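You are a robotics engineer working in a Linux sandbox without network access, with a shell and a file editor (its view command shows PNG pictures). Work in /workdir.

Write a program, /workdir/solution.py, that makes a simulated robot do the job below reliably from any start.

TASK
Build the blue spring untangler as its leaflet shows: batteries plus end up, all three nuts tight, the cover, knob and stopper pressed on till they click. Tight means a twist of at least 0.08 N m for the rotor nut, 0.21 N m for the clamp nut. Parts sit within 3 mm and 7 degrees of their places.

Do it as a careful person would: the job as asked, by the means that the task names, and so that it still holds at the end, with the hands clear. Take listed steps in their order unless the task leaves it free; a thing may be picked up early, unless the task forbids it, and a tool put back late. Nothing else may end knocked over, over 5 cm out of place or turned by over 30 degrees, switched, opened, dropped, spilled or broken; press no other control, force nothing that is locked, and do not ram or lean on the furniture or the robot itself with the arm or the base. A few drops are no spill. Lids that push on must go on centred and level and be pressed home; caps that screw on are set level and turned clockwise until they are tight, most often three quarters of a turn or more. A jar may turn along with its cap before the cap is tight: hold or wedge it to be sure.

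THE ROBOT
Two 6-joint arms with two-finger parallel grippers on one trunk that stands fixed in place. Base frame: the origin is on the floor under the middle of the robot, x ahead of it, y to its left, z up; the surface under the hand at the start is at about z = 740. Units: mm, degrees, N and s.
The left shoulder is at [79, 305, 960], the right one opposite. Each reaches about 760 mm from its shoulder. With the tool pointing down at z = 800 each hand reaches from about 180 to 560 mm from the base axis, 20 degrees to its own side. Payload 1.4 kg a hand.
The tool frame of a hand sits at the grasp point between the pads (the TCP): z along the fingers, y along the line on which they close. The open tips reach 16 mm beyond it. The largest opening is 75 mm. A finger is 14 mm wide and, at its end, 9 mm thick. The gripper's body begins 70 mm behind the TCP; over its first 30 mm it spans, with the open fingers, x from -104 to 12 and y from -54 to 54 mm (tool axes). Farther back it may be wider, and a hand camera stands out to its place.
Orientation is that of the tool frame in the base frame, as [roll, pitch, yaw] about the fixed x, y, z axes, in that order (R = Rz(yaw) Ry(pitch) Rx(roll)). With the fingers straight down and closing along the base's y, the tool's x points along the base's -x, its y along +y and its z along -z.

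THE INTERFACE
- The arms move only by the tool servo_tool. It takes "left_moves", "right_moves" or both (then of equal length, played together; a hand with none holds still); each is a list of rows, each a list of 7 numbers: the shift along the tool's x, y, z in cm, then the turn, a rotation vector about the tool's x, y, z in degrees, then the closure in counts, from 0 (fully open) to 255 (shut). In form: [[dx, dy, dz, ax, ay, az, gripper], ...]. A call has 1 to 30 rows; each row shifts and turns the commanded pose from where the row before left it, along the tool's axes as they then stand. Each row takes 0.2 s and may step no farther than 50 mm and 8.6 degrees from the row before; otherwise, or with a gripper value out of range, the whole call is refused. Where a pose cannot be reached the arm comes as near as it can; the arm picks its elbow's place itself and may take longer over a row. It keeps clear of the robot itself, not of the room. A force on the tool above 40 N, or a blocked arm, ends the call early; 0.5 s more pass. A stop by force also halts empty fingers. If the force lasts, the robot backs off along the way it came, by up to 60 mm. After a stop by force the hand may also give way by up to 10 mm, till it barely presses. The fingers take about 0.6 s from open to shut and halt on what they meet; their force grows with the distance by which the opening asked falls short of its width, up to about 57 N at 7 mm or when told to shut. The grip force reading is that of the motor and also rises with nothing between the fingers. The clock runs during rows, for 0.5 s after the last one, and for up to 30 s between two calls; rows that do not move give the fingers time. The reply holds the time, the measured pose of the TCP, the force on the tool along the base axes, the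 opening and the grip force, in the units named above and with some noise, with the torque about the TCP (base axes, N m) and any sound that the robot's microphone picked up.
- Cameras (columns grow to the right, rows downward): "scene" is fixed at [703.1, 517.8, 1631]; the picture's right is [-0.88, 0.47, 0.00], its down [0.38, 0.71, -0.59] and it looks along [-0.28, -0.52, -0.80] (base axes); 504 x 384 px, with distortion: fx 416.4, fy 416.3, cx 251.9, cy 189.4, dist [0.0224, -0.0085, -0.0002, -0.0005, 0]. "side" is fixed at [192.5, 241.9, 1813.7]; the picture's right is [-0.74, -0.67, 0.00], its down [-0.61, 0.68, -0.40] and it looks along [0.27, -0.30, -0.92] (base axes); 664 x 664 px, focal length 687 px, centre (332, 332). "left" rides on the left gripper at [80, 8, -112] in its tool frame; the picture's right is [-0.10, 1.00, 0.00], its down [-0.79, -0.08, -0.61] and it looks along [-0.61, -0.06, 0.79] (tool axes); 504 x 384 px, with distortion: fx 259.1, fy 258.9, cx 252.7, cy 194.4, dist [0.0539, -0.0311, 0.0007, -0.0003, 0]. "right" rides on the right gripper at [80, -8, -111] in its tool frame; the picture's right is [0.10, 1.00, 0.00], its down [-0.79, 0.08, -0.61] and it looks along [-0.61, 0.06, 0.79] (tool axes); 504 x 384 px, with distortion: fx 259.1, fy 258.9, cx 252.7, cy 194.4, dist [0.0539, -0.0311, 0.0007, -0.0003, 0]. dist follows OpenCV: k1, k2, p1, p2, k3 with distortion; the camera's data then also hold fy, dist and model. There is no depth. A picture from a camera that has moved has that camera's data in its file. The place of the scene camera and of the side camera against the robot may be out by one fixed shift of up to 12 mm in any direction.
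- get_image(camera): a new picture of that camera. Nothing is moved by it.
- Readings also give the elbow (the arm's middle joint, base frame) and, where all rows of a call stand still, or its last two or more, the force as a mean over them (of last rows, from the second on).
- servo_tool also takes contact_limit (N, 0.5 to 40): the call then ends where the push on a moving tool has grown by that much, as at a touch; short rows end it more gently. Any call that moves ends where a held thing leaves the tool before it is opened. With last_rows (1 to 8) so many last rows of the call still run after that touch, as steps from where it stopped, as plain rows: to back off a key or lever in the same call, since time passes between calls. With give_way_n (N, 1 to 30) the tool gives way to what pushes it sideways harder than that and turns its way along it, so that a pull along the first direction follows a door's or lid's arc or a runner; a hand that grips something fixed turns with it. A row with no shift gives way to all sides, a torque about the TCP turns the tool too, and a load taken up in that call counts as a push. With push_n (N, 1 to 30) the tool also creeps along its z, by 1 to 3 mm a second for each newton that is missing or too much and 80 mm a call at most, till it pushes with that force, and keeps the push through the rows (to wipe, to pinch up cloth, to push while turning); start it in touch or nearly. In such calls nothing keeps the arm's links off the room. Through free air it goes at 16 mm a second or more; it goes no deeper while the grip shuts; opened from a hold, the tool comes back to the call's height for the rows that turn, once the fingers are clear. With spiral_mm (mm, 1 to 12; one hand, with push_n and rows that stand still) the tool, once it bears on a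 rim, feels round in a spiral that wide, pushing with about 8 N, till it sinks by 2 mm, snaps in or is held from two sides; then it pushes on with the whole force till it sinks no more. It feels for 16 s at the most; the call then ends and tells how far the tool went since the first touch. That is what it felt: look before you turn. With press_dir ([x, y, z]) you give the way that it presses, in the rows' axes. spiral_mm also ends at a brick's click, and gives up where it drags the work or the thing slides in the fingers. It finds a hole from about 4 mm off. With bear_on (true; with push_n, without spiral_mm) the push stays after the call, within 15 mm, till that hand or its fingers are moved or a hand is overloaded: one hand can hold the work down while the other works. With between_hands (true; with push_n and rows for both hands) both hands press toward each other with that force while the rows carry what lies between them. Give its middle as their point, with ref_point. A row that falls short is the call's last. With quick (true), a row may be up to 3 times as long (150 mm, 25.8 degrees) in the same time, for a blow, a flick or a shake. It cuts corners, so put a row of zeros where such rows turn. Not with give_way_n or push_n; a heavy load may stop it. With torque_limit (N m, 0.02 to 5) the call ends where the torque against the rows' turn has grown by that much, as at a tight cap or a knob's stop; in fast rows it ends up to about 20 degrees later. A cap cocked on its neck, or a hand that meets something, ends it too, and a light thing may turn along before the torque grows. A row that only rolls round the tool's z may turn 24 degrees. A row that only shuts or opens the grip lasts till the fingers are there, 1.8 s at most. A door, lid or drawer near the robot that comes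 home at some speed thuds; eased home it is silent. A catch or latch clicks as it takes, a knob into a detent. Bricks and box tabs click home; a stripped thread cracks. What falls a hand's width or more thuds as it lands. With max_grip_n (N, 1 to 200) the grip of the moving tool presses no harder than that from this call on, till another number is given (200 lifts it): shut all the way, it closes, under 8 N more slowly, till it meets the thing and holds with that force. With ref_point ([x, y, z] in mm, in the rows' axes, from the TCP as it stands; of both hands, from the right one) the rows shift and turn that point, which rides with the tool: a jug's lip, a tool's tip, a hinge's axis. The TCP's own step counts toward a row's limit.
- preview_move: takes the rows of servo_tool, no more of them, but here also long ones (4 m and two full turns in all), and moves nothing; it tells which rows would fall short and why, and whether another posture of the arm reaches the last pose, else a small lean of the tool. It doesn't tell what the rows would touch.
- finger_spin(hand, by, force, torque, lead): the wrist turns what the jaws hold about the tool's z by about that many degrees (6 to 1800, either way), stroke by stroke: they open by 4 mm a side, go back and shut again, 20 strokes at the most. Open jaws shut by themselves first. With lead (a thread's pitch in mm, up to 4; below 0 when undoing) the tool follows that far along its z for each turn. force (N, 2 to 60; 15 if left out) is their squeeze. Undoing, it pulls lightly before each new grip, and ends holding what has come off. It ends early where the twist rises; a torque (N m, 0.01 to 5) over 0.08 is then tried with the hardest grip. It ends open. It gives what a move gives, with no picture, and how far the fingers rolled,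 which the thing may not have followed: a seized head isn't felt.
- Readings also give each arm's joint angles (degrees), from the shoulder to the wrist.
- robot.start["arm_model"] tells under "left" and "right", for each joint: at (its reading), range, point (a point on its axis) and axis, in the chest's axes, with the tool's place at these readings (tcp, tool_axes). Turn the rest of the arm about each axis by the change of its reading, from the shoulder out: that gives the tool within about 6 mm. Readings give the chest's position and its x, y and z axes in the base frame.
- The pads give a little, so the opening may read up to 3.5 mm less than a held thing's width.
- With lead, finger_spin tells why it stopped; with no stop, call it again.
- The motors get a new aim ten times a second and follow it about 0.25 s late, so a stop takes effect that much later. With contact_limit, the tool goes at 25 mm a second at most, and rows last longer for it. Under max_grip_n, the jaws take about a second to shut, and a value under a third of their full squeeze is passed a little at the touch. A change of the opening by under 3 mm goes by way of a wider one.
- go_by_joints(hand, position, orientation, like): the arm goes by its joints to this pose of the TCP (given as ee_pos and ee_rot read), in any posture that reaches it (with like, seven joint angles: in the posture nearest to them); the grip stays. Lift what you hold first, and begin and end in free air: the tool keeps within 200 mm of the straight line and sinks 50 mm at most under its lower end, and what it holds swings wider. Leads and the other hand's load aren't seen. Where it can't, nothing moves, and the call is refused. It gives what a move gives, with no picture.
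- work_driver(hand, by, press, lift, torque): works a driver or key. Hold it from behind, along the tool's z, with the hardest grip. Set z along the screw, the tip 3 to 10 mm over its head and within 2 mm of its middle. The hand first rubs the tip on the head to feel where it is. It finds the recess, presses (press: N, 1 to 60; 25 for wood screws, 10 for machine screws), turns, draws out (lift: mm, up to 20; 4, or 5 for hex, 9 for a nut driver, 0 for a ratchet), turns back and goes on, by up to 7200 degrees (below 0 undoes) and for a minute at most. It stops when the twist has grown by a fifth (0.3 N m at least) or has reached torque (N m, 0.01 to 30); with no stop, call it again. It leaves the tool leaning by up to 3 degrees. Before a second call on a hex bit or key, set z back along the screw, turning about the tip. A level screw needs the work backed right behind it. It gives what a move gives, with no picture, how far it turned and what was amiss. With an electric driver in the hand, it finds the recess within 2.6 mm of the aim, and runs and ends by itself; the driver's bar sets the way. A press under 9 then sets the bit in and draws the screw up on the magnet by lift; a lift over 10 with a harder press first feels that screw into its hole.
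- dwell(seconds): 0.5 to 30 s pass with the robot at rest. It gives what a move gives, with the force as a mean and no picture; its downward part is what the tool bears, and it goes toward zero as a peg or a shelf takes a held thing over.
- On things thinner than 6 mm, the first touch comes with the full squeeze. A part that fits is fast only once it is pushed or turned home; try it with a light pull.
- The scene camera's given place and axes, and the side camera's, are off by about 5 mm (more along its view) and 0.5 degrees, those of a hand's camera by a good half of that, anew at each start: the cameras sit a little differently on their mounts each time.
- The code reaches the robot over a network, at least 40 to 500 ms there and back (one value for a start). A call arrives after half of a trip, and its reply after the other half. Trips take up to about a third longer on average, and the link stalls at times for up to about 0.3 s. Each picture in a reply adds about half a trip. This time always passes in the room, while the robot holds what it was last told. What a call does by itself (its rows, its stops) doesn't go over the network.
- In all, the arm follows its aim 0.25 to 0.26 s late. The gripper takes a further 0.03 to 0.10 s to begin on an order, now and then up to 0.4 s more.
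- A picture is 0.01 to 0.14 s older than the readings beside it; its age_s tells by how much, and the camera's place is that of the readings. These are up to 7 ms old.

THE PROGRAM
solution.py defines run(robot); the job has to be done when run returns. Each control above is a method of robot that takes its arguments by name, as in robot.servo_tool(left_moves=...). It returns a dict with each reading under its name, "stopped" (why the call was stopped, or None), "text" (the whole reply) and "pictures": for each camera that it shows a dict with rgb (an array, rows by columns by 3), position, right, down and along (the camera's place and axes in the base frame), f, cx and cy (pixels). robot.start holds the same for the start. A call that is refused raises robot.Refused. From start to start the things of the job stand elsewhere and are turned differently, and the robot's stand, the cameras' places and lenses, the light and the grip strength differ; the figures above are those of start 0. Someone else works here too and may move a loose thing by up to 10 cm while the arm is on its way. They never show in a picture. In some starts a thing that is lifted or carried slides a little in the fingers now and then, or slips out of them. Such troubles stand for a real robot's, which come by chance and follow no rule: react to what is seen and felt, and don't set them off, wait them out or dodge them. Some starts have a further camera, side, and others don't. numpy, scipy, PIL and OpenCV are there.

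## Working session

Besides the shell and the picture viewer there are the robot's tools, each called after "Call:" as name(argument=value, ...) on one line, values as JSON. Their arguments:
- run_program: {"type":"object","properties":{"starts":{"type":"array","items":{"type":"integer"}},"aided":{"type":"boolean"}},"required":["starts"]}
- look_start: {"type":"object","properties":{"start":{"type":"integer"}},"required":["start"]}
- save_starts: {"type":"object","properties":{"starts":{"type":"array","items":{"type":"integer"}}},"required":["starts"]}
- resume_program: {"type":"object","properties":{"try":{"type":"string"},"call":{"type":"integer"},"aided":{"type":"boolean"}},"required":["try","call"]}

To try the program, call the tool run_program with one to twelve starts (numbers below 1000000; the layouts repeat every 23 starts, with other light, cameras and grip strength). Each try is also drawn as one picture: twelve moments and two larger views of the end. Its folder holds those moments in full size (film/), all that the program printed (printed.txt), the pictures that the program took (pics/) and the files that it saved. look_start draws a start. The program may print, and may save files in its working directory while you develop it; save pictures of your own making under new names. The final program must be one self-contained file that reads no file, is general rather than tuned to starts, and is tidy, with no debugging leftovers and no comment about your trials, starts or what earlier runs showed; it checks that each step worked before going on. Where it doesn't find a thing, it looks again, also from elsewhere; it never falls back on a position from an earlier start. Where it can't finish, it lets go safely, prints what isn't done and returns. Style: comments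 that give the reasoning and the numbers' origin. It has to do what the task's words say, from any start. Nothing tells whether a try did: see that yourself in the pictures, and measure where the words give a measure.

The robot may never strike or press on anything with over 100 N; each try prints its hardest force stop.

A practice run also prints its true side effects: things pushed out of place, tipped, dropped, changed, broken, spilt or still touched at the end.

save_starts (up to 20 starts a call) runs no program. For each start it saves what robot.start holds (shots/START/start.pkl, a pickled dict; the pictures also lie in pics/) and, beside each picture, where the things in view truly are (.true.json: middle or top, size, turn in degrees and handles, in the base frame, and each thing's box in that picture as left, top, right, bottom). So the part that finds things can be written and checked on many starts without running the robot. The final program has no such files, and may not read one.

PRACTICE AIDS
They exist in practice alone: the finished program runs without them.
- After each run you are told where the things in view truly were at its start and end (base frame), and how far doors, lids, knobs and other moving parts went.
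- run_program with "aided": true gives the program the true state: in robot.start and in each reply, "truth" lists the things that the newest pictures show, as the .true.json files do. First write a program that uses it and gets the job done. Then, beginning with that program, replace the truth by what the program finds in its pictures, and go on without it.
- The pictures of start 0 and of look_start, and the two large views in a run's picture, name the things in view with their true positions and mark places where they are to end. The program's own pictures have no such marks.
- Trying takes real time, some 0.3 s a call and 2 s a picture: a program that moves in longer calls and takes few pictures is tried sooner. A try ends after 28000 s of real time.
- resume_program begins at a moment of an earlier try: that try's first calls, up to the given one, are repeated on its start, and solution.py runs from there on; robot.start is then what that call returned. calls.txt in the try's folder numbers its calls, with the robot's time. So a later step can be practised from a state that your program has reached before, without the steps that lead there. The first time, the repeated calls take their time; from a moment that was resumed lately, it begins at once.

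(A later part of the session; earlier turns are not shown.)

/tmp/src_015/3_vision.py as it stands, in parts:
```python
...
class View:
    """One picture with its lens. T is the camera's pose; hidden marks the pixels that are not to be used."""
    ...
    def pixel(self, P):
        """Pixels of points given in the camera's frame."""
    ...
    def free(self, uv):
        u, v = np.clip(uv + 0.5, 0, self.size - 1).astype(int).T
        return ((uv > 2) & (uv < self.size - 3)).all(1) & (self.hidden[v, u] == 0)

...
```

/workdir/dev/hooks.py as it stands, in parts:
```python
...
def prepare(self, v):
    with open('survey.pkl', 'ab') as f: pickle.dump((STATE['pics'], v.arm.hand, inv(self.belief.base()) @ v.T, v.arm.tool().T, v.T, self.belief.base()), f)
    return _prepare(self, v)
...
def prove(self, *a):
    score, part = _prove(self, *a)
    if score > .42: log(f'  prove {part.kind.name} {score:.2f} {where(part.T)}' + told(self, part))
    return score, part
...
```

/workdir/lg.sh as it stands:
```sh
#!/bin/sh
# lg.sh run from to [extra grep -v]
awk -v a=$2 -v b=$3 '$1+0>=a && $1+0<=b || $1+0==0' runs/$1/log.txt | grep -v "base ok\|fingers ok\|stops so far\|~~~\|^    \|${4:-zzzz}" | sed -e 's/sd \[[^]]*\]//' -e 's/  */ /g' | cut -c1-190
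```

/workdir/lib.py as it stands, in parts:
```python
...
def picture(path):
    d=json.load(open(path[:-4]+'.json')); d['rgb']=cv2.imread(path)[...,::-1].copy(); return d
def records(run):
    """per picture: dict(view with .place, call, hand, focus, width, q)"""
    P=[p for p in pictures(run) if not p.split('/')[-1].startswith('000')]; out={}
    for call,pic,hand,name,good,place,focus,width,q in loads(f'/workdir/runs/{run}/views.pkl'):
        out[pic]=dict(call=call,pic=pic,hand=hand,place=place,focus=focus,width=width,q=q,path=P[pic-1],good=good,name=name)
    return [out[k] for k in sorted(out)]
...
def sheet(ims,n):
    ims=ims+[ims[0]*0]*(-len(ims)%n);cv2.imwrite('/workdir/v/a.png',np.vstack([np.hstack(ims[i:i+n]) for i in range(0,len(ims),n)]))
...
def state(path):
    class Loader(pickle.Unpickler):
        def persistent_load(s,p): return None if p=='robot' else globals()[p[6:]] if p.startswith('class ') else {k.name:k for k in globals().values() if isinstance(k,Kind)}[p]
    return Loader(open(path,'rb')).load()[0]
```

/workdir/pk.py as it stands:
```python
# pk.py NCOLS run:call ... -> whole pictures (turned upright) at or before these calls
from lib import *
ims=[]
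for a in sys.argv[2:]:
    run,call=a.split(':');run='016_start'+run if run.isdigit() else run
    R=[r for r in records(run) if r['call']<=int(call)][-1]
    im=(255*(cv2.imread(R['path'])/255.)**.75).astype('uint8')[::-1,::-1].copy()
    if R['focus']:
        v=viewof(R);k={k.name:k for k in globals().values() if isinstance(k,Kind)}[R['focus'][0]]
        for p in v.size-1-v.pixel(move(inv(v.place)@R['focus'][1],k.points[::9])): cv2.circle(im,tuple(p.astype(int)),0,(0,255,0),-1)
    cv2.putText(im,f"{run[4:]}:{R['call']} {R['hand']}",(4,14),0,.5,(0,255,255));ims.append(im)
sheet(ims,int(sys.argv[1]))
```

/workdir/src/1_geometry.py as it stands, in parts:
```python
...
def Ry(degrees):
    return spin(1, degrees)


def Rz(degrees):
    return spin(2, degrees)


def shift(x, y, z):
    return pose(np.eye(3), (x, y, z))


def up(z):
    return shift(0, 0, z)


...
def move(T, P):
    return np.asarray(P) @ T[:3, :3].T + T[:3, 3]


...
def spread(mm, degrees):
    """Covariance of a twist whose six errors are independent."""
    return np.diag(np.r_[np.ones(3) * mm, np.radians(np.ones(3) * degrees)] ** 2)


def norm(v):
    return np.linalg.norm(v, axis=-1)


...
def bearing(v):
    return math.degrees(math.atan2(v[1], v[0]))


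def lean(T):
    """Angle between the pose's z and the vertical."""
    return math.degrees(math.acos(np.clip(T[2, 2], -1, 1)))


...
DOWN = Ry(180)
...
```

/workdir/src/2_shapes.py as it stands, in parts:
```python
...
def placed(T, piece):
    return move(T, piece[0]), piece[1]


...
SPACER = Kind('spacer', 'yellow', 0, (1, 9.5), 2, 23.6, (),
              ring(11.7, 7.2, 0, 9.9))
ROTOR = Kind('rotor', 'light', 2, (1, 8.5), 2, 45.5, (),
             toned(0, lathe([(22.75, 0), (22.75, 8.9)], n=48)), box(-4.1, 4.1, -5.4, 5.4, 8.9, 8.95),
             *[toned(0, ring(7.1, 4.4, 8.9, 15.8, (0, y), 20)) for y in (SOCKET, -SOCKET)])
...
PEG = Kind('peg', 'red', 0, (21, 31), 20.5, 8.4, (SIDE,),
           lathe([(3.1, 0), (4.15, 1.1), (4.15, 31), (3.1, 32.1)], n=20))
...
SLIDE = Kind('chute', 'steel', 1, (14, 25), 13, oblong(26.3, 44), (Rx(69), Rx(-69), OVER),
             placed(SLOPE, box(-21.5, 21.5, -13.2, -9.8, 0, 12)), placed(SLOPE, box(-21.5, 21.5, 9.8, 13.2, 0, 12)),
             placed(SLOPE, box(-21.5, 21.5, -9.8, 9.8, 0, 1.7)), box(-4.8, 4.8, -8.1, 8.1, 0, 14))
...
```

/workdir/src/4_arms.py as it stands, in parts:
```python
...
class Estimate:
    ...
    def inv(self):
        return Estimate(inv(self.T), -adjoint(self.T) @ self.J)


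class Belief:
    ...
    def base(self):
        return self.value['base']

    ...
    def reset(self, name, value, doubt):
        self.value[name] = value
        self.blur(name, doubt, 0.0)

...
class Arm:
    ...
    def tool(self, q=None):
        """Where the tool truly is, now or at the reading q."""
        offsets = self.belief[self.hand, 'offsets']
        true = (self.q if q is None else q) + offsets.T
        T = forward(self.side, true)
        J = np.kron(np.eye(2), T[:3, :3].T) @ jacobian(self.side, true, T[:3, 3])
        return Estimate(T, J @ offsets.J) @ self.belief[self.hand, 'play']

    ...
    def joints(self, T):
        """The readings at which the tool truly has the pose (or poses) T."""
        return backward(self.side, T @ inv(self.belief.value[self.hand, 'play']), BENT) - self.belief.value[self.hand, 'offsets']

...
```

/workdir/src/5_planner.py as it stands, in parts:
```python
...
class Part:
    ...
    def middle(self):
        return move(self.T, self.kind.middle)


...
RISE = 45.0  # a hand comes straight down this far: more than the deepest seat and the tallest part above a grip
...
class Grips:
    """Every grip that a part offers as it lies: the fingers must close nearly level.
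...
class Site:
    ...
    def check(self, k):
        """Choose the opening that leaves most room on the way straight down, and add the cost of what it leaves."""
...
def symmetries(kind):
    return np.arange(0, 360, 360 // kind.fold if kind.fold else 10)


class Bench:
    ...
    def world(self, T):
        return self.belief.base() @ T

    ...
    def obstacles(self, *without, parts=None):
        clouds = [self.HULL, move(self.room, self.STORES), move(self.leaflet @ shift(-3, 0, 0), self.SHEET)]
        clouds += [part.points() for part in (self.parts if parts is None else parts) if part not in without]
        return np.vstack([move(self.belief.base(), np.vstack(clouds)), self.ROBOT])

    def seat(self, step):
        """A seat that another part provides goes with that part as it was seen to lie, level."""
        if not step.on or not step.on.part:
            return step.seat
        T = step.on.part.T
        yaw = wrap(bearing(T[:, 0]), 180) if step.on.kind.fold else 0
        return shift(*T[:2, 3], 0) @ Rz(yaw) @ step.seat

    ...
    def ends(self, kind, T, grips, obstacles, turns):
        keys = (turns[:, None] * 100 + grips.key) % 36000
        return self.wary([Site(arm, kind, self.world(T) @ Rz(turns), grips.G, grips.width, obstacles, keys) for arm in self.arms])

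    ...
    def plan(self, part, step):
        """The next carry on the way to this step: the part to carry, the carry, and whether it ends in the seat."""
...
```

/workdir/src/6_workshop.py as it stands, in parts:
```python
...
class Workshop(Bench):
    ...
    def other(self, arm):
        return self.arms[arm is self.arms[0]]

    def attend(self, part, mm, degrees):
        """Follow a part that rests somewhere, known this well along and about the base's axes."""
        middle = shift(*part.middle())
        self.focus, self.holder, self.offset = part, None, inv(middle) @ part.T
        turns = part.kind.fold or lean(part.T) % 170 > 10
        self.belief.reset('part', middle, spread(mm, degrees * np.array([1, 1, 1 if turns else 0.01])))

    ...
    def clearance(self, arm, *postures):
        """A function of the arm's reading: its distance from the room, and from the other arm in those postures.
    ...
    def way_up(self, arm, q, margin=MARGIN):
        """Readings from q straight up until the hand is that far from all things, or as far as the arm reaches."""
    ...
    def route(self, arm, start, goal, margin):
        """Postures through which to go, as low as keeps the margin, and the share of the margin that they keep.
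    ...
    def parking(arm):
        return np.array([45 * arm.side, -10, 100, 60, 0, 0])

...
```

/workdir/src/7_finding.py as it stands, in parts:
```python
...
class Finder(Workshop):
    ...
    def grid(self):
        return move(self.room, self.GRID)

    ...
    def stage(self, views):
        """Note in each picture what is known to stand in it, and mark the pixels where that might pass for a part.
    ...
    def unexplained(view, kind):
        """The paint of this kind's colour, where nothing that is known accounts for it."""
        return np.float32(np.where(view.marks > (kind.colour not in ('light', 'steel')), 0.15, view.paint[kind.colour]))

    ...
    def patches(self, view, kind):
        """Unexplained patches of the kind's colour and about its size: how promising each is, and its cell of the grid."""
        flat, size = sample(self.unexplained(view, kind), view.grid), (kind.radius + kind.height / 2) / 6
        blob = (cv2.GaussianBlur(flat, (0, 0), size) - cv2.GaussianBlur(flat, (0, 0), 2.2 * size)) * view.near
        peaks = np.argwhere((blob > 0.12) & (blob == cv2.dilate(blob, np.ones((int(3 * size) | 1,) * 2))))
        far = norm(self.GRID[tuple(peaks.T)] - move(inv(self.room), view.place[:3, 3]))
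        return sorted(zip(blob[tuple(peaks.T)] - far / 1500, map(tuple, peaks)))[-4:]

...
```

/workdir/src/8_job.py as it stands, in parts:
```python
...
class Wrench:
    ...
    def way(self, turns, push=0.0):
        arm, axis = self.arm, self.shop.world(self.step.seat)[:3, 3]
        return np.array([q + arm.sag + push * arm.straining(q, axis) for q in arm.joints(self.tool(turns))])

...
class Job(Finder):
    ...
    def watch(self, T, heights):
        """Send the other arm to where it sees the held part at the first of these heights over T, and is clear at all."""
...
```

View /workdir/v/a.png

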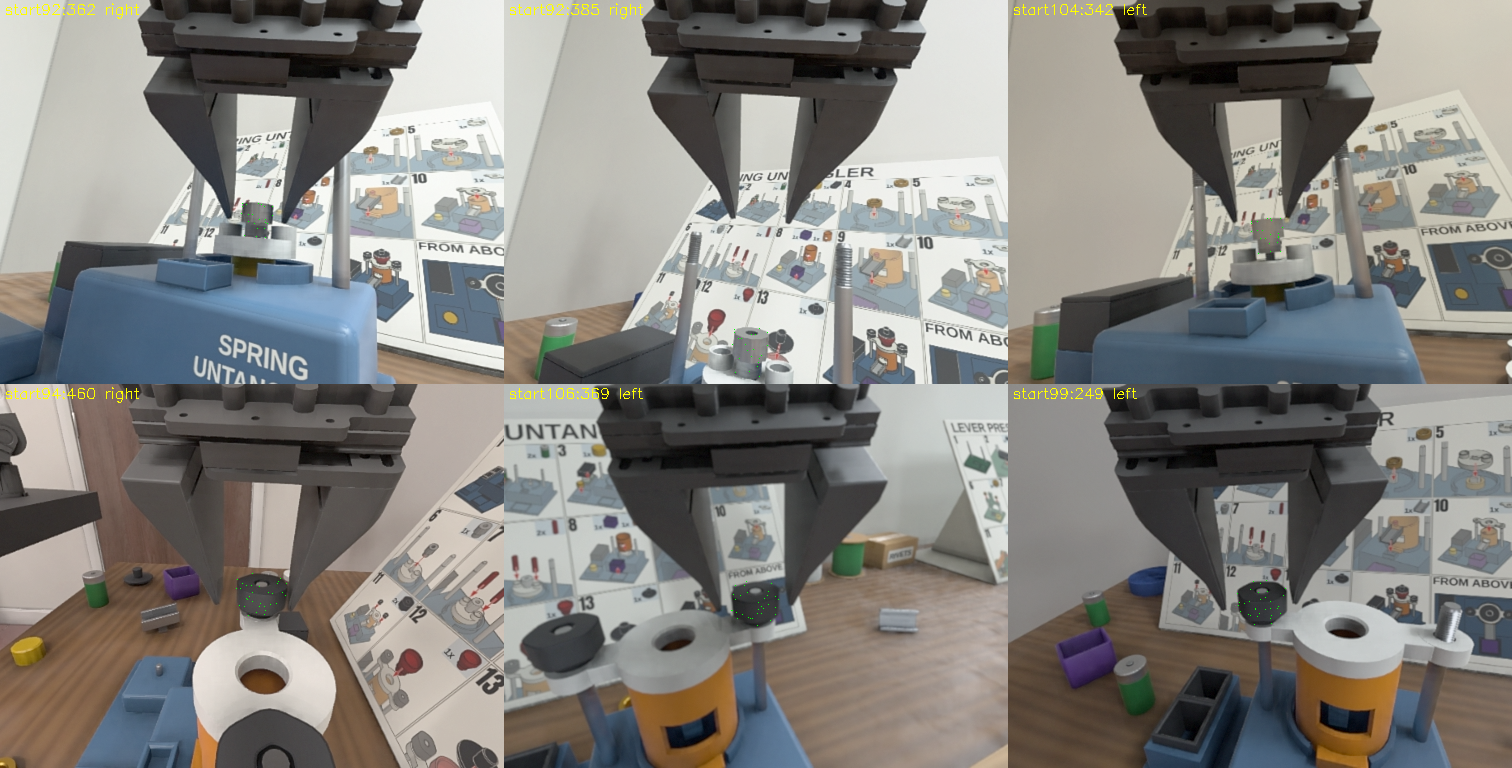

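```bash
cd /workdir && for s in 92 104 109; do echo == $s; grep -A400 "swing rotor" runs/017_start$s/log.txt | grep "settle\|measure\|SETB\|STEP" | head -32 | cut -c1-120; done;  for s in 94 106; do echo == $s; grep -A400 "swing clamp" runs/017_start$s/log.txt | grep "settle\|measure\|SETB\|STEP" | head -24 | cut -c1-120; done
```

```text
== 92
 254   763s      settle calls 1 miss 3.2 sag [ 1. -5. -2.  4. -1.  1.]
 257   771s      settle calls 2 miss 0.7 sag [ 2. -7. -1.  6. -2.  2.]
 257   771s   measure height 6.40 base 0.5
 258   771s   measure height 6.09 base 0.3
 278   849s       settle calls 1 miss 0.7 sag [ 2. -7. -1.  6. -2.  3.]
 278   849s    measure height 4.95 base 0.4
 299   931s       settle calls 2 miss 1.2 sag [  4. -10.  -1.   8.  -3.   3.]
 299   931s    measure height 3.92 base 0.4
 320  1012s       settle calls 2 miss 1.5 sag [  5. -11.   3.   4.  -4.   3.]
 320  1012s    measure height 2.70 base 0.5
 343  1098s       settle calls 4 miss 1.7 sag [  6. -12.   6.   6.  -3.   3.]
 343  1098s    measure height 1.66 base 0.4
 366  1185s       settle calls 4 miss 2.0 sag [  9. -12.   9.   4.  -7.   3.]
 366  1185s    measure height 0.49 base 0.4
 377  1231s    SETBACK the fingers did not close right on the rotor nut
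 378  1232s     text: stopped (right hand): the held thing left the tool; the commanded pose is now the measured one []
 378  1232s     key: stopped (right hand) the held thing left the tool; the commanded pose is now the measured one
 384  1256s      settle calls 1 miss 0.9 sag [ 0. -0. -1.  0. -0.  0.]
 387  1264s      settle calls 2 miss 0.6 sag [ 0. -2. -3.  3. -0. -0.]
 387  1264s   measure height 0.30 base 1.0
 391  1273s      settle calls 3 miss 1.5 sag [ 1. -3. -1.  0. -0. -0.]
 391  1273s   measure height 0.08 base 0.5
 403  1320s       settle calls 1 miss 0.7 sag [ 1. -3. -2.  3. -1. -1.]
 403  1320s    measure height 0.16 base 0.4
 415  1341s    measure height 0.09 base 0.4
 416  1347s     settle calls 1 miss 0.6 sag [ 1. -3. -3.  4. -1. -0.]
 416  1347s STEP 7 peg cpu 192
== 104
 294   791s      settle calls 2 miss 0.2 sag [ 0. -0. -0.  1. -0.  1.]
 298   800s      settle calls 3 miss 1.3 sag [ 1.  1. -2. -1. -1.  2.]
 298   800s   measure height 6.57 base 0.0
 302   808s      settle calls 3 miss 0.7 sag [ 0. -1. -2.  0. -1.  3.]
 302   808s   measure height 6.23 base -0.4
 323   885s       settle calls 2 miss 1.0 sag [ 2. -2.  0. -2. -3. -2.]
 323   885s    measure height 5.01 base -0.5
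 344   961s       settle calls 2 miss 1.2 sag [-0. -1.  3. -5.  0.  1.]
 344   961s    measure height 3.98 base -0.4
 353   996s    SETBACK the fingers did not close right on the rotor nut
 360  1018s      settle calls 1 miss 1.5 sag [ 0.  1. -2.  1. -0. -0.]
 365  1030s      settle calls 4 miss 1.0 sag [-1.  2. -2. -3.  1. -0.]
 365  1030s   measure height 3.58 base -0.3
 368  1035s      settle calls 2 miss 0.4 sag [ 0.  1. -4.  1.  0.  0.]
 368  1035s   measure height 3.53 base -0.4
 388  1109s       settle calls 1 miss 0.6 sag [ 1.  1. -3. -1. -2.  0.]
 388  1109s    measure height 2.35 base -0.4
 411  1189s       settle calls 4 miss 2.0 sag [ 4. -2. -1. -2. -3. -1.]
 411  1189s    measure height 1.18 base -0.3
 430  1260s    measure height 0.23 base -0.1
 445  1312s       settle calls 2 miss 1.4 sag [ 3. -7. -1.  4. -3. -0.]
 445  1312s    measure height 0.16 base -0.2
 458  1334s       settle calls 1 miss 1.1 sag [ 3. -9. -1.  8. -4.  1.]
 458  1334s    measure height 0.16 base -0.3
 459  1339s     settle calls 1 miss 1.6 sag [ 4. -7. -4. 11. -4.  1.]
 459  1339s STEP 7 peg cpu 173
== 109
 193   607s      settle calls 1 miss 0.3 sag [-0.  0. -1.  2.  2.  0.]
 197   618s      settle calls 3 miss 1.2 sag [-0.  0. -2.  1.  2.  0.]
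 197   618s   measure height 6.70 base 0.5
 199   621s      settle calls 1 miss 0.6 sag [ 0.  1. -3.  1.  1. -0.]
 199   621s   measure height 6.25 base 0.3
 221   706s       settle calls 3 miss 1.8 sag [-1.  4. -9.  4.  0. -1.]
 221   706s    measure height 5.09 base 0.3
 240   782s    measure height 3.99 base 0.3
 261   866s       settle calls 2 miss 1.3 sag [ 1.  5. -8.  2. -1. -3.]
 261   866s    measure height 2.73 base 0.3
 282   948s       settle calls 2 miss 1.3 sag [ 2.  4. -3. -2. -3. -6.]
 282   948s    measure height 1.67 base 0.4
 302  1028s       settle calls 1 miss 0.6 sag [ 2.  5. -3. -3. -4. -6.]
 302  1028s    measure height 0.44 base 0.4
 321  1103s       settle calls 2 miss 1.5 sag [ 2.  1.  1. -3. -4. -6.]
 321  1103s    measure height 0.19 base 0.3
 341  1142s    measure height 0.15 base 0.4
 352  1165s       settle calls 2 miss 0.4 sag [ 1. -1.  4. -5. -4. -6.]
 352  1165s    measure height 0.15 base 0.4
 353  1170s     settle calls 1 miss 1.0 sag [ 1. -2.  4. -4. -4. -7.]
 353  1170s STEP 7 peg cpu 144
 358  1192s      settle calls 1 miss 2.9 sag [ 1. -0.  2. -0.  0. -4.]
 360  1196s     settle calls 1 miss 2.5 sag [ 2. -1.  4.  1.  0. -7.]
 363  1203s     settle calls 2 miss 0.4 sag [ 3. -0.  3.  2. -0. -9.]
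 366  1209s     settle calls 1 miss 1.3 sag [ 2. -0.  4.  0. -0. -7.]
 369  1220s      settle calls 2 miss 0.9 sag [  1.  -9.  12. -12.   1.  -7.]
 375  1239s     settle calls 3 miss 0.2 sag [ 1. -7.  9. -8.  2. -6.]
 382  1263s     settle calls 2 miss 1.2 sag [-0. -6. 11. -9.  3. -5.]
 386  1270s      settle calls 2 miss 0.7 sag [  0.  -7.  10. -11.   2.  -8.]
 393  1285s     settle calls 1 miss 1.3 sag [-0. -6. 10. -7.  2. -3.]
 395  1285s STEP 8 peg cpu 159
 401  1314s      settle calls 1 miss 3.7 sag [ 2.  0.  0.  2.  3. -6.]
== 94
 160   438s      settle calls 1 miss 2.1 sag [ 1.  1.  1. -2. -0. -1.]
 164   447s      settle calls 3 miss 1.6 sag [-0.  0. -4.  1.  0. -0.]
 164   447s   measure height 7.28 base -0.2
 165   447s   measure height 7.46 base -0.3
 177   495s       settle calls 2 miss 1.4 sag [ 1. -1. -5.  0. -1. -2.]
 177   495s    measure height 6.31 base -0.2
 191   548s       settle calls 4 miss 1.0 sag [ 2.  0. -3. -1. -1. -2.]
 191   548s    measure height 5.21 base -0.1
 202   593s       settle calls 1 miss 1.0 sag [ 2.  2. -8.  2. -2. -2.]
 202   593s    measure height 3.85 base -0.3
 215   643s       settle calls 3 miss 1.7 sag [  3.   4. -12.   7.   0.  -2.]
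 215   643s    measure height 2.66 base -0.4
 226   691s       settle calls 1 miss 1.4 sag [  2.   3. -11.   5.   1.  -3.]
 226   691s    measure height 1.34 base -0.5
 232   710s       settle calls 2 miss 0.3 sag [  2.   3. -12.   6.   0.  -3.]
 232   710s    measure height 0.92 base -0.4
 233   714s     settle calls 1 miss 1.7 sag [  2.   3. -12.   6.  -1.  -3.]
 233   714s STEP 14 clamp nut cpu 125
 240   740s      settle calls 2 miss 1.8 sag [ 0.  3. -9.  3.  1. -1.]
 242   744s     settle calls 1 miss 1.6 sag [ -0.   2. -10.   5.   1.  -1.]
 247   754s     settle calls 4 miss 0.8 sag [  1.   2. -11.   7.   0.  -1.]
 252   764s     settle calls 4 miss 1.2 sag [ -0.   2. -11.   8.   1.  -1.]
 254   769s     settle calls 1 miss 2.3 sag [ -1.   4. -12.   9.   1.   0.]
 257   778s      settle calls 2 miss 1.3 sag [ -0.   5. -12.  10.  -1.  -1.]
== 106
 162   465s      settle calls 1 miss 3.0 sag [-2.  0. -2.  2. -0.  2.]
 166   474s      settle calls 3 miss 1.4 sag [-3.  1. -6.  3.  1.  3.]
 166   474s   measure height 6.83 base 0.4
 170   481s      settle calls 3 miss 1.9 sag [-3.  2. -8.  4.  1.  3.]
 170   481s   measure height 7.21 base 0.5
 180   525s    measure height 5.83 base 0.4
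 191   572s       settle calls 1 miss 1.0 sag [-3.  2. -7.  3.  1.  3.]
 191   572s    measure height 4.52 base 0.4
 201   614s    measure height 3.42 base 0.3
 213   663s       settle calls 2 miss 1.5 sag [ -4.   5. -12.   9.   1.   4.]
 213   663s    measure height 2.05 base 0.3
 227   716s     SETBACK the left arm stays 6 mm from where it is sent
 234   732s      settle calls 1 miss 0.5 sag [-0. -1.  0.  0.  0.  1.]
 238   741s      settle calls 3 miss 1.5 sag [ 0. -2.  1. -1. -1.  0.]
 238   741s   measure height 0.90 base 0.2
 239   741s   measure height 0.91 base 0.1
 240   745s     settle calls 1 miss 1.0 sag [ 0. -3. -1.  0.  0.  0.]
 240   745s STEP 14 clamp nut cpu 135
 245   765s      settle calls 1 miss 1.2 sag [-0.  2. -4.  2.  1.  1.]
 247   769s     settle calls 1 miss 1.5 sag [-0. -1. -1.  1. -0.  1.]
 249   772s     settle calls 1 miss 0.7 sag [-1. -2.  1. -1.  1.  2.]
 252   778s     settle calls 1 miss 1.1 sag [-1. -4.  4. -3.  1.  2.]
 254   784s      settle calls 1 miss 0.9 sag [-1. -3.  4. -3.  1.  2.]
 260   800s     settle calls 3 miss 0.8 sag [ 0. -3.  1. -2.  0.  1.]
```

```bash
cd /workdir; ./lg.sh 017_start98 125 132 | head -30; ./lg.sh 017_start113 44 58 | head -40; ./lg.sh 017_start113 104 112; ls runs/017_start98/*.pkl runs/017_start113/*.pkl runs/017_start100/*.pkl runs/017_start105/*.pkl
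```

```text
 0 0s survey
 0 0s calibrate left 
 125 419s l part ok sh 0.84 pr 0.82 n 62 d 216 dx [ 1.7 -0.2 -0.2 -1.5 -0.2 -0. ] -> [-0.1 0.7 56. ] lean 1.6 yaw 80.0 | err [ 0.2 -0.9 -0. ] true tilt 0 yaw -77
 125 419s STEP 5 rotor cpu 110
 125 419s do rotor
 125 419s inspect rotor
 126 426s travel left [ 16.4 59.4 59.3 21.7 -17.1 42.2] miss 3.9
 128 432s travel left [ 14.3 54. 70.5 21.7 -33.4 -91.4] miss 6.0
 129 432s prove rotor 0.78 [178.2 317. 2.4] lean 0.8 yaw 88.5 | err [0.5 1.5 2.3] true tilt 0 yaw -92
 129 432s plan rotor rotor rotor left cost 5 7/43>-21/43 open 62/62 tcp [-1. 5.9 19. ] final False cpu 126
 129 432s shift_aside rotor 
 129 432s take rotor 
 130 453s park right 
 130 453s SETBACK no free way
 130 453s recover
 131 456s REFUSED servo_tool -20 is not a number from 0 to 255
 131 456s 
 File "solution.py", line 2334, in grip
 File "solution.py", line 846, in grip
 File "solution.py", line 795, in send
 File "solution.py", line 2279, in call
Refused: -20 is not a number from 0 to 255

 0 0s survey
 0 0s calibrate left 
 45 184s settle calls 4 miss 2.9 sag [-2. -2. 0. -1. 2. 1.]
 46 184s l part ok sh 0.96 pr 0.90 n 102 d 147 dx [-0.2 -0.9 -0.1 -0.1 -0.1 0. ] -> [-39.1 206.1 -0. ] lean 0.3 yaw 1.3 | err [-0.7 0.6 -0.1] true tilt 0 yaw -34
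 49 192s settle calls 3 miss 0.9 sag [-2. -0. -2. -2. 2. 1.]
 50 194s grip 0 w 22.4 force 27.2
 51 197s settle calls 1 miss 1.1 sag [-2. -2. -2. -2. 1. 1.]
 52 197s l part ok sh 0.93 pr 0.86 n 87 d 150 dx [ 0.7 -0.1 0.2 -0.4 -1.6 0. ] -> [-40.1 208.4 43.1] lean 1.7 yaw 1.4 | err [-1.9 0.9 1. ] true tilt 0 yaw -34
 52 197s insert spacer 
 54 208s settle calls 2 miss 1.6 sag [ -2. 2. -11. 5. 3. 2.]
 54 208s travel left [-40.1 53.8 43.7 49.9 21.2 37.6] miss 1.6
 54 208s watch 
 54 208s SETBACK no free way
 54 208s recover
 56 217s park right 
 57 218s put_away
 58 222s settle calls 1 miss 2.8 sag [ -1. 1. -12. 8. 2. 2.]
 File "solution.py", line 2239, in persist
 File "solution.py", line 2250, in <lambda>
 File "solution.py", line 2194, in advance
 File "solution.py", line 2317, in g
 File "solution.py", line 1863, in inspect
 File "solution.py", line 2317, in g
 File "solution.py", line 1846, in search
<run_path>.Hopeless: not to be found: chute

 0 0s survey
 0 0s calibrate left 
 104 331s l part ok sh 0.96 pr 0.93 n 92 d 149 dx [-0. 0. -0.1 0.1 -0.1 0. ] -> [-0.5 -0.7 80.9] lean 0.2 yaw -20.2 | err [-0.1 -0.2 -0.1] true tilt 1 yaw -13
 105 336s bear [-1.8 0.5 60.8] lean 1.1 yaw -19.9 w 22.4 F [-3.3, 2.7, -1.7]
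 106 339s bear [-0.1 -0.7 55.4] lean 0.4 yaw -20.1 w 22.4 F [1.0, -1.2, 4.0]
 106 339s let_go 27.6
 108 341s text: stopped in row 1 (left hand): the force on the tool passed its limit at 40 N (the readings are from after the stop); the commanded pose is now the measured one []
 108 341s key: stopped in row 1 (left hand) the force on the tool passed its limit at 40 N (the readings are from after the stop); the commanded pose is now the measured one
 108 341s SETBACK the left arm was stopped: stopped in row 1 (left hand): the force on the tool passed its limit at 40 N (the readings are from after the stop); the commanded pose is now the
 108 341s recover
 111 351s park left 
 File "solution.py", line 2239, in persist
 File "solution.py", line 2250, in <lambda>
 File "solution.py", line 2194, in advance
 File "solution.py", line 2317, in g
 File "solution.py", line 1863, in inspect
 File "solution.py", line 2317, in g
 File "solution.py", line 1846, in search
<run_path>.Hopeless: not to be found: chute

runs/017_start100/state_0027_spacer.pkl
runs/017_start100/state_0069_rotor.pkl
runs/017_start100/state_0316_end.pkl
runs/017_start100/survey.pkl
runs/017_start100/views.pkl
runs/017_start105/state_0026_spacer.pkl
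runs/017_start105/state_0061_rotor.pkl
runs/017_start105/state_0103_peg.pkl
runs/017_start105/state_0187_end.pkl
runs/017_start105/survey.pkl
runs/017_start105/views.pkl
runs/017_start113/state_0033_spacer.pkl
runs/017_start113/state_0118_rotor.pkl
runs/017_start113/state_0180_peg.pkl
runs/017_start113/state_0209_peg.pkl
runs/017_start113/state_0242_cup.pkl
runs/017_start113/state_0292_drum.pkl
runs/017_start113/state_0334_chute.pkl
runs/017_start113/state_0439_end.pkl
runs/017_start113/survey.pkl
runs/017_start113/views.pkl
runs/017_start98/state_0028_battery_cover.pkl
runs/017_start98/state_0087_spacer.pkl
runs/017_start98/state_0125_rotor.pkl
runs/017_start98/state_0131_end.pkl
runs/017_start98/survey.pkl
runs/017_start98/views.pkl
```

```bash
cd /workdir && grep "travel\|park" runs/017_start113/log.txt | sed -n 1,30p | awk '$1<=54' | tail -6; cat > r1.py <<'EOF'
from lib import *
import time
j=state('runs/017_start98/state_0131_end.pkl')
L,R=j.arms; print(L.q,R.q)
p=[p for p in j.parts if p.kind is ROTOR][0]; print(p.T[:3,3])
j0=state('runs/017_start98/state_0125_rotor.pkl')
j.focus=None
o,c,f=j.plan(p,j.steps[5]); print(c.cost,f)
T=c.start@c.reach; j.attend(p,1,1); L.opening=c.opening
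q0=L.joints(up(RISE)@T); way=j.way_up(L,q0); print(np.array(way))
gap=j.clearance(L,R.q); print([round(gap(q),1) for q in way])
out=j.way_up(L,L.q); print('out',np.array(out),[round(gap(q),1) for q in out])
t=time.time(); print(j.route(L,out[-1],way[-1],30),time.time()-t)
for q in np.linspace(out[-1],way[-1],12): print(q,round(gap(q),1))
EOF
python3 r1.py
```

```text
  30   133s   travel right  [-24.2  -2.3 129.2  38.1  10.8  71.3] miss 4.6
  32   138s   travel right  [ 18.2  -4.4 134.8  32.9   0.9  -4.9] miss 2.5
  34   154s   travel left  [-16.7  45.5  79.7  47.6  15.6  82.3] miss 2.7
  36   161s   travel left  [-16.6  27.2 119.8  -8.5  -2.9   7.8] miss 3.3
  38   169s   travel left   [-16.9  27.9 119.7  -9.3  -3.3   2.4] miss 1.1
  54   208s   travel left   [-40.1  53.8  43.7  49.9  21.2  37.6] miss 1.6
[ 14.7  55.   70.2  21.9 -32.9 -91.2] [-44.7  -9.2 100.6  59.4   0.7   0.7]
[178.1 317.    0. ]
5.054178169265537 False
[[ 5.5 67.1 48.9 18.1  2.3  2.9]
 [ 5.5 66.4 48.1 19.7  2.3  2.9]
 [ 5.5 65.7 47.1 21.3  2.3  2.9]
 [ 5.5 65.1 46.  23.1  2.3  2.9]
 [ 5.5 64.7 44.6 24.9  2.3  2.9]
 [ 5.5 64.3 43.  26.8  2.3  2.9]
 [ 5.5 64.1 41.1 28.9  2.3  2.9]
 [ 5.5 64.1 38.9 31.2  2.3  2.9]
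 [ 5.5 64.3 36.3 33.6  2.3  2.9]]
[np.float64(9.7), np.float64(8.3), np.float64(5.9), np.float64(7.4), np.float64(6.8), np.float64(9.0), np.float64(7.5), np.float64(7.5), np.float64(7.7)]
out [[ 14.7  55.   70.2  21.9 -32.9 -91.2]] [np.float64(36.5)]
(np.float64(0.5336291298512509), [array([ 14.7,  33. ,  70.2,  43.9, -32.9, -91.2]), array([ 5.5, 52.3, 36.3, 45.6,  2.3,  2.9])]) 2.941831588745117
[ 14.7  55.   70.2  21.9 -32.9 -91.2] 36.5
[ 13.9  55.9  67.2  23.  -29.7 -82.7] 41.4
[ 13.   56.7  64.1  24.  -26.5 -74.1] 43.3
[ 12.2  57.6  61.   25.1 -23.3 -65.5] 39.5
[ 11.4  58.4  57.9  26.2 -20.1 -57. ] 32.5
[ 10.5  59.2  54.8  27.2 -16.9 -48.4] 21.5
[  9.7  60.1  51.7  28.3 -13.7 -39.9] 13.4
[  8.9  60.9  48.6  29.3 -10.5 -31.3] 0.4
[  8.   61.7  45.6  30.4  -7.3 -22.7] 7.5
[  7.2  62.6  42.5  31.5  -4.1 -14.2] 7.2
[ 6.4 63.4 39.4 32.5 -0.9 -5.6] 10.3
[ 5.5 64.3 36.3 33.6  2.3  2.9] 7.7
```

```bash
cd /workdir && cat > r2.py <<'EOF'
from lib import *
import time
j=state('runs/017_start113/state_0033_spacer.pkl')
L,R=j.arms; L.q=np.array([-40.1,53.8,43.7,49.9,21.2,37.6]); print(R.q)
p=[p for p in j.parts if p.kind is SPACER][0]
j.focus=p;j.holder=L;j.offset=np.eye(4); L.width=22.4
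G=Rz(-20)@Ry(-40)@DOWN; G[:3,3]=[-4.7,1.7,19]
j.belief.reset('part',inv(L.tool().T)@j.world(up(55.9+90))@Rz(-20),spread(1,1))
print(j.placed()[:3,3], (inv(j.belief.base())@L.tool().T)[:3,3])
T=inv(j.belief.base())@L.tool().T; j.belief.reset('part',inv(L.tool().T)@j.world(shift(T[0,3]+4,T[1,3],T[2,3]-19))@Rz(-20),spread(1,1))
def travel(arm,q):
    print('goal',q,arm.tool(q).T[:3,3]); gap=j.clearance(arm,L.q); t=time.time(); print(gap(arm.q),gap(q),j.route(arm,arm.q,q,30),time.time()-t)
    for x in np.linspace(arm.q,q,10): print(x,round(gap(x),1))
j.travel=travel
j.watch(j.steps[4].seat@Rz(-20),(25,0))
EOF
python3 r2.py
```

```text
[ 18.4  -3.7 134.6  33.    1.5  -5.1]
[  0.    0.  145.9] [ -5.6   0.6 180.2]
goal [ -2.4  -7.3 140.5  -2.5  44.    4.5] [ 384.2 -203.5  929.4]
46.86145956879972 56.99040960697782 (1, []) 0.16858482360839844
[ 18.4  -3.7 134.6  33.    1.5  -5.1] 46.9
[ 16.1  -4.1 135.3  29.1   6.2  -4. ] 46.5
[ 13.8  -4.5 135.9  25.1  10.9  -2.9] 43.6
[ 11.5  -4.9 136.6  21.2  15.6  -1.9] 43.7
[  9.2  -5.3 137.2  17.2  20.4  -0.8] 43.5
[  6.8  -5.7 137.9  13.3  25.1   0.2] 46.5
[  4.5  -6.1 138.5   9.4  29.8   1.3] 44.7
[  2.2  -6.5 139.2   5.4  34.5   2.4] 47.5
[ -0.1  -6.9 139.8   1.5  39.3   3.4] 53.4
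[ -2.4  -7.3 140.5  -2.5  44.    4.5] 57.0
```

```bash
cd /workdir && cat > r3.py <<'EOF'
from lib import *
import time
j=state('runs/017_start100/state_0069_rotor.pkl')
p=[p for p in j.parts if p.kind is ROTOR][0]; print(p.T[:3,3], j.belief.base()[:3,3], bearing(j.belief.base()[:,0]))
for a in j.arms: print(j.belief.value[a.hand,'offsets'])
ob=j.obstacles(p); g=Grips(ROTOR,np.eye(4)); seat=j.steps[5].seat
for s in j.ends(ROTOR,seat,g,ob,symmetries(ROTOR)):
    t=time.time()
    c0=s.cost.copy()
    for k in np.flatnonzero(np.isfinite(s.cost)): s.check(k)
    o=np.argsort(s.cost)[:5]
    print(s.arm.hand,np.isfinite(c0).sum(),[(round(s.cost[k],1),round(c0[k],1),round(bearing(-s.tools[k][:3,0])),round(math.degrees(math.asin(-s.tools[k][2,0]))),s.opening[k]) for k in o],time.time()-t)
print(j.leaflet[:3,3])
EOF
python3 r3.py; grep -B3 -A12 "STEP 7" runs/017_start105/log.txt | cut -c1-170; grep "prove peg" runs/017_start105/log.txt | cut -c1-150 | head -30
```

```text
[-66.8 357.1   0. ] [531.6 -43.  740. ] 0.3542272495944507
[ 0.1  0.3 -0.3  1.6  1.2  2.8]
[ 0.2 -0.3  0.6  0.3  0.3  2.4]
left 171 [(np.float64(7.3), np.float64(4.5), 0, 70, np.float64(51.5)), (np.float64(8.1), np.float64(5.3), 0, 75, np.float64(51.5)), (np.float64(12.8), np.float64(5.9), -90, 75, np.float64(61.5)), (np.float64(16.6), np.float64(13.9), 0, 80, np.float64(51.5)), (np.float64(19.8), np.float64(13.6), -10, 80, np.float64(51.5))] 3.729278802871704
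right 266 [(np.float64(7.1), np.float64(4.4), 0, 70, np.float64(51.5)), (np.float64(7.2), np.float64(5.5), 70, 75, np.float64(61.5)), (np.float64(7.9), np.float64(5.1), 0, 75, np.float64(51.5)), (np.float64(9.6), np.float64(5.8), 80, 75, np.float64(61.5)), (np.float64(12.7), np.float64(7.6), 100, 75, np.float64(61.5))] 3.7776904106140137
[132.   35.8   0. ]
 102   331s     r part ok  sh 0.74 pr 0.65 n 143 d 321 dx [ 0.5 -0.3 -0.7  0.2  0.8  1. ] sd [1.3 1.3 2.  2.  2.  3. ] -> [-1.  -0.6 66.4] lean 0.7 yaw -178.8 | err [-0.7
 103   331s     l base ok  sh 0.91 pr 0.83 n 599 d 246 dx [ 0.8  0.1  0.9 -0.2  0.1  0.2] sd [1.4 2.  0.7 0.2 0.2 0.4]
 103   331s     l part ok  sh 0.91 pr 0.85 n 205 d 191 dx [-1.5 -0.8 -0.5  0.2 -0.1 -2. ] sd [1.1 0.7 0.6 1.  1.1 2.4] -> [ 0.3  0.  65.9] lean 0.8 yaw 179.2 | err [ 0.6 
 103   331s STEP 7 peg cpu 88
 103   331s do peg
 103   331s  inspect peg
 104   345s    park left 
 105   350s   travel right  [ 20.1  53.1  59.6  43.7   9.  -19.3] miss 5.4
 106   350s     r base ok  sh 0.67 pr 0.55 n 600 d 274 dx [ 0.3 -0.2 -1.4  0.5 -0.3  0.3] sd [1.7 1.6 1.3 0.3 0.3 0.3]
 107   360s   travel right  [17.1 43.7 79.4 41.2 41.1 92.1] miss 2.5
 108   360s     r base ok  sh 0.68 pr 0.55 n 381 d 302 dx [ 0.7 -3.   0.3  0.3 -0.1 -0.2] sd [1.9 1.6 1.4 0.3 0.3 0.3]
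 108   360s   search  
 109   370s     park right 
 110   378s    travel left  [-39.2  50.3  58.3  46.9  -3.2 -77.8] miss 3.7
 111   378s      l base ok  sh 0.86 pr 0.79 n 529 d 244 dx [-0.1 -0.3 -0.1 -0.4  0.1  0.1] sd [1.5 1.8 1.  0.3 0.3 0.4]
 112   388s    travel left  [-37.3  31.9  91.3  23.9   8.8  -9.1] miss 4.7
  20    72s     prove peg 0.67 [  -3.1 -129.2   -0.1] lean 0.1 yaw -1.7 | err [ 10.3 -12.7  -9.1] true tilt 2 yaw -159
  20    72s     prove peg 0.43 [ -79.5 -331.     4.5] lean 90.0 yaw -67.3 | err [-148.3 -108.7  -11.5] true tilt 0 yaw 149
  20    72s     prove peg 0.75 [  62.7 -211.6    0.4] lean 0.0 yaw -1.8 | err [ 2.1 -3.1  0.4] true tilt 0 yaw 149
 120   413s      prove peg 0.42 [155.2 179.1   1.2] lean 90.0 yaw 74.7 | err [175.3 310.2 -23.8] true tilt 2 yaw -159
 148   520s      prove peg 0.51 [  -9.2 -131.    27.4] lean 0.4 yaw 2.5 | err [  4.1 -14.5  18.4] true tilt 2 yaw -159
 176   626s      prove peg 0.47 [152.9 175.2   2.6] lean 89.9 yaw 55.3 | err [172.5 306.5 -22.4] true tilt 2 yaw -159
```

```bash
cd /workdir && python3 pk.py 3 017_start105:106 017_start105:108 017_start105:111 017_start105:113 017_start113:348 017_start113:367
```

```text
(no output)
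```

View /workdir/v/a.png

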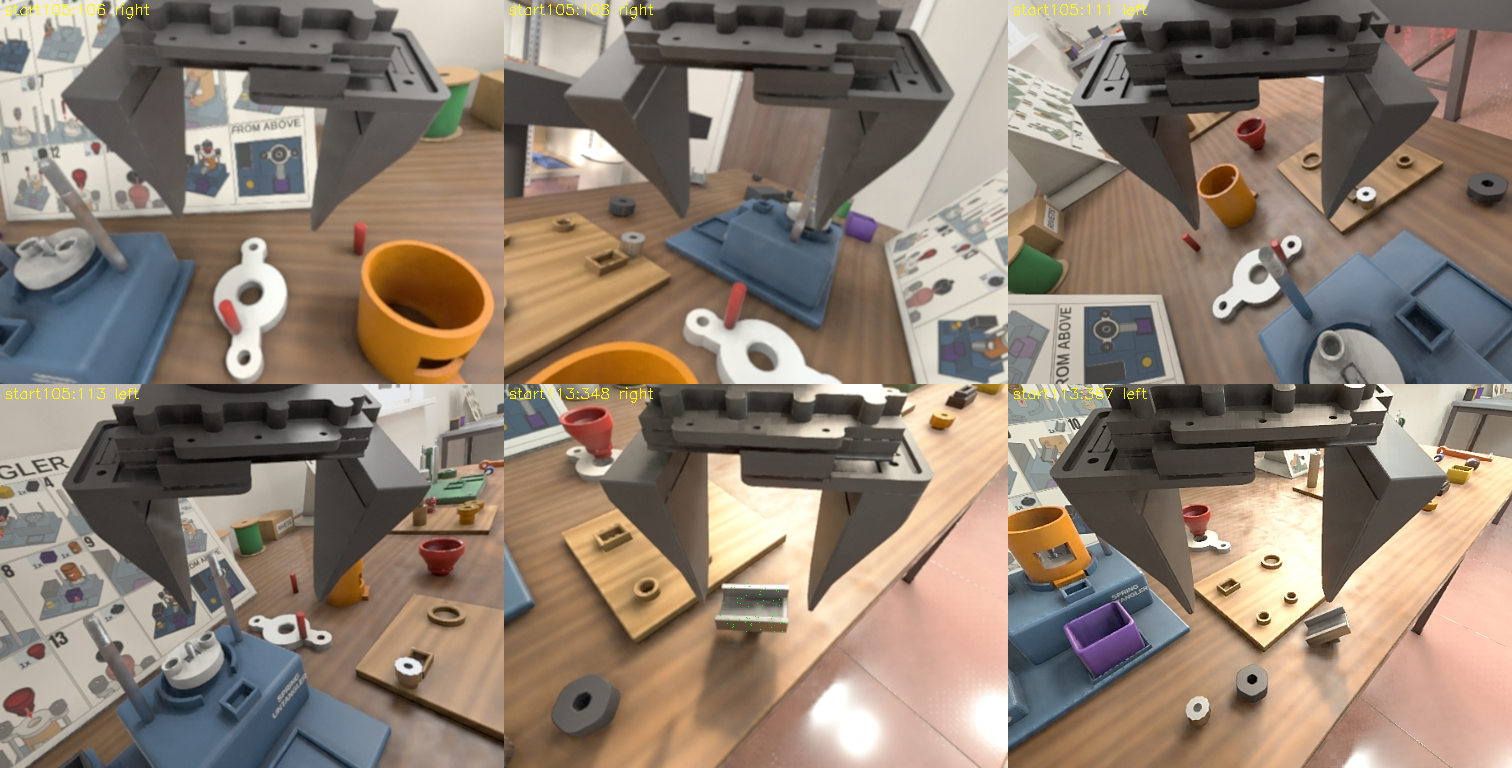

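```bash
cd /workdir && cat >> lib.py <<'EOF'
def rebuilt(j,run,calls=None):
    """prepared views for these calls, with job j's base"""
    out=[]
    for r in records(run):
        if calls is None or r['call'] in calls:
            v=View(picture(r['path'])); v.T=j.belief.base()@r['place']; a=j.arms[r['hand']=='right']; a.q,a.width=r['q'],r['width']
            o=j.other(a); keep=o.q; o.q=j.parking(o)
            v.arm,v.q,v.call=a,r['q'],r['call']; out.append(j.prepare(v)); o.q=keep
    return out
EOF
cat > r4.py <<'EOF'
from lib import *
run='017_start105';j=state(f'runs/{run}/state_0103_peg.pkl'); kind=PEG; true=np.array([-13.4,-116.5,25])
if len(sys.argv)>1: run='017_start113';j=state(f'runs/{run}/state_0334_chute.pkl'); kind=SLIDE; true=np.array([-222,-165,14])
V=rebuilt(j,run,range(104,125) if kind is PEG else range(355,400))
j.parts=[p for p in j.parts if not(p.kind is kind and norm(p.middle()-true)<40)]
j.stage(V);ims=[]
for v in V:
    P=move(inv(v.place),true); uv=v.pixel(P)
    if not v.free(uv[None])[0] or P[2]<0: continue
    pt=j.patches(v,kind); print(v.call,round(norm(P)),[(round(s,2),round(norm(v.grid[c]-uv))) for s,c in pt],v.marks[tuple(uv.astype(int)[::-1])])
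    for s,c in pt:
        if norm(v.grid[c]-uv)<25:
            sc,p=j.prove(kind,v,c,V); print('   ',round(sc,2),p and (p.T[:3,3],round(lean(p.T))), v.marks[tuple(v.grid[c].astype(int)[::-1])])
    c=lambda im:cv2.resize(cv2.getRectSubPix(im,(90,90),tuple(map(float,uv))),(180,180))[::-1,::-1]
    ims.append(np.vstack([c(v.rgb[...,::-1].copy()),np.dstack([c((255*j.unexplained(v,kind)).astype('uint8'))]*3)]))
sheet(ims[:8],8)
EOF
python3 r4.py; cp v/a.png v/b.png; python3 r4.py 1; python3 -c "
import cv2,numpy as np
cv2.imwrite('/workdir/v/a.png',np.vstack([cv2.imread('/workdir/v/b.png'),cv2.imread('/workdir/v/a.png')]))"
```

```text
106 192 [(np.float64(0.16), 4)] 1
    0.17 (array([ -30.6, -128.8,   35.4]), 0) 1
108 194 [(np.float64(0.21), 13)] 1
    0.25 (array([  -6.7, -143.1,   28.7]), 0) 1
111 261 [(np.float64(-0.02), 5)] 1
    0.18 (array([-10.9, -99.2,  34.5]), 0) 1
113 293 [(np.float64(0.05), 9)] 1
    0.33 (array([ -12.4, -121.2,   36. ]), 90) 1
115 288 [(np.float64(-0.17), 185), (np.float64(0.03), 8)] 1
    0.31 (array([ -14.1, -117.9,   37.6]), 90) 1
117 357 [(np.float64(0.0), 173), (np.float64(0.04), 2)] 1
    0.34 (array([ -16.2, -146.6,   33.5]), 90) 1
120 253 [(np.float64(-0.12), 212), (np.float64(0.17), 5)] 1
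    0.37 (array([  -8.6, -130.9,   29.5]), 0) 1
361 183 [(np.float64(-0.04), 310), (np.float64(0.25), 11)] 0
    0 None 0
365 173 [(np.float64(0.03), 234), (np.float64(0.11), 211), (np.float64(0.19), 34), (np.float64(0.2), 109)] 0
367 285 [(np.float64(-0.02), 79), (np.float64(-0.02), 53), (np.float64(0.01), 67), (np.float64(0.05), 6)] 0
    0.34 (array([-227.4, -167.8,   -0.6]), 0) 0
369 586 [(np.float64(0.03), 129), (np.float64(0.04), 79), (np.float64(0.07), 218), (np.float64(0.12), 199)] 0
371 388 [(np.float64(-0.03), 64), (np.float64(-0.02), 363), (np.float64(0.03), 21), (np.float64(0.06), 351)] 0
    0.22 (array([-226. , -167.6,    0.3]), 0) 0
391 254 [(np.float64(-0.04), 148), (np.float64(-0.01), 215), (np.float64(0.09), 76), (np.float64(0.2), 4)] 0
    0 None 0
393 393 [(np.float64(-0.18), 72), (np.float64(-0.18), 51), (np.float64(0.12), 5)] 0
    0.31 (array([-236.6, -169.2,   -0.9]), 0) 0
```

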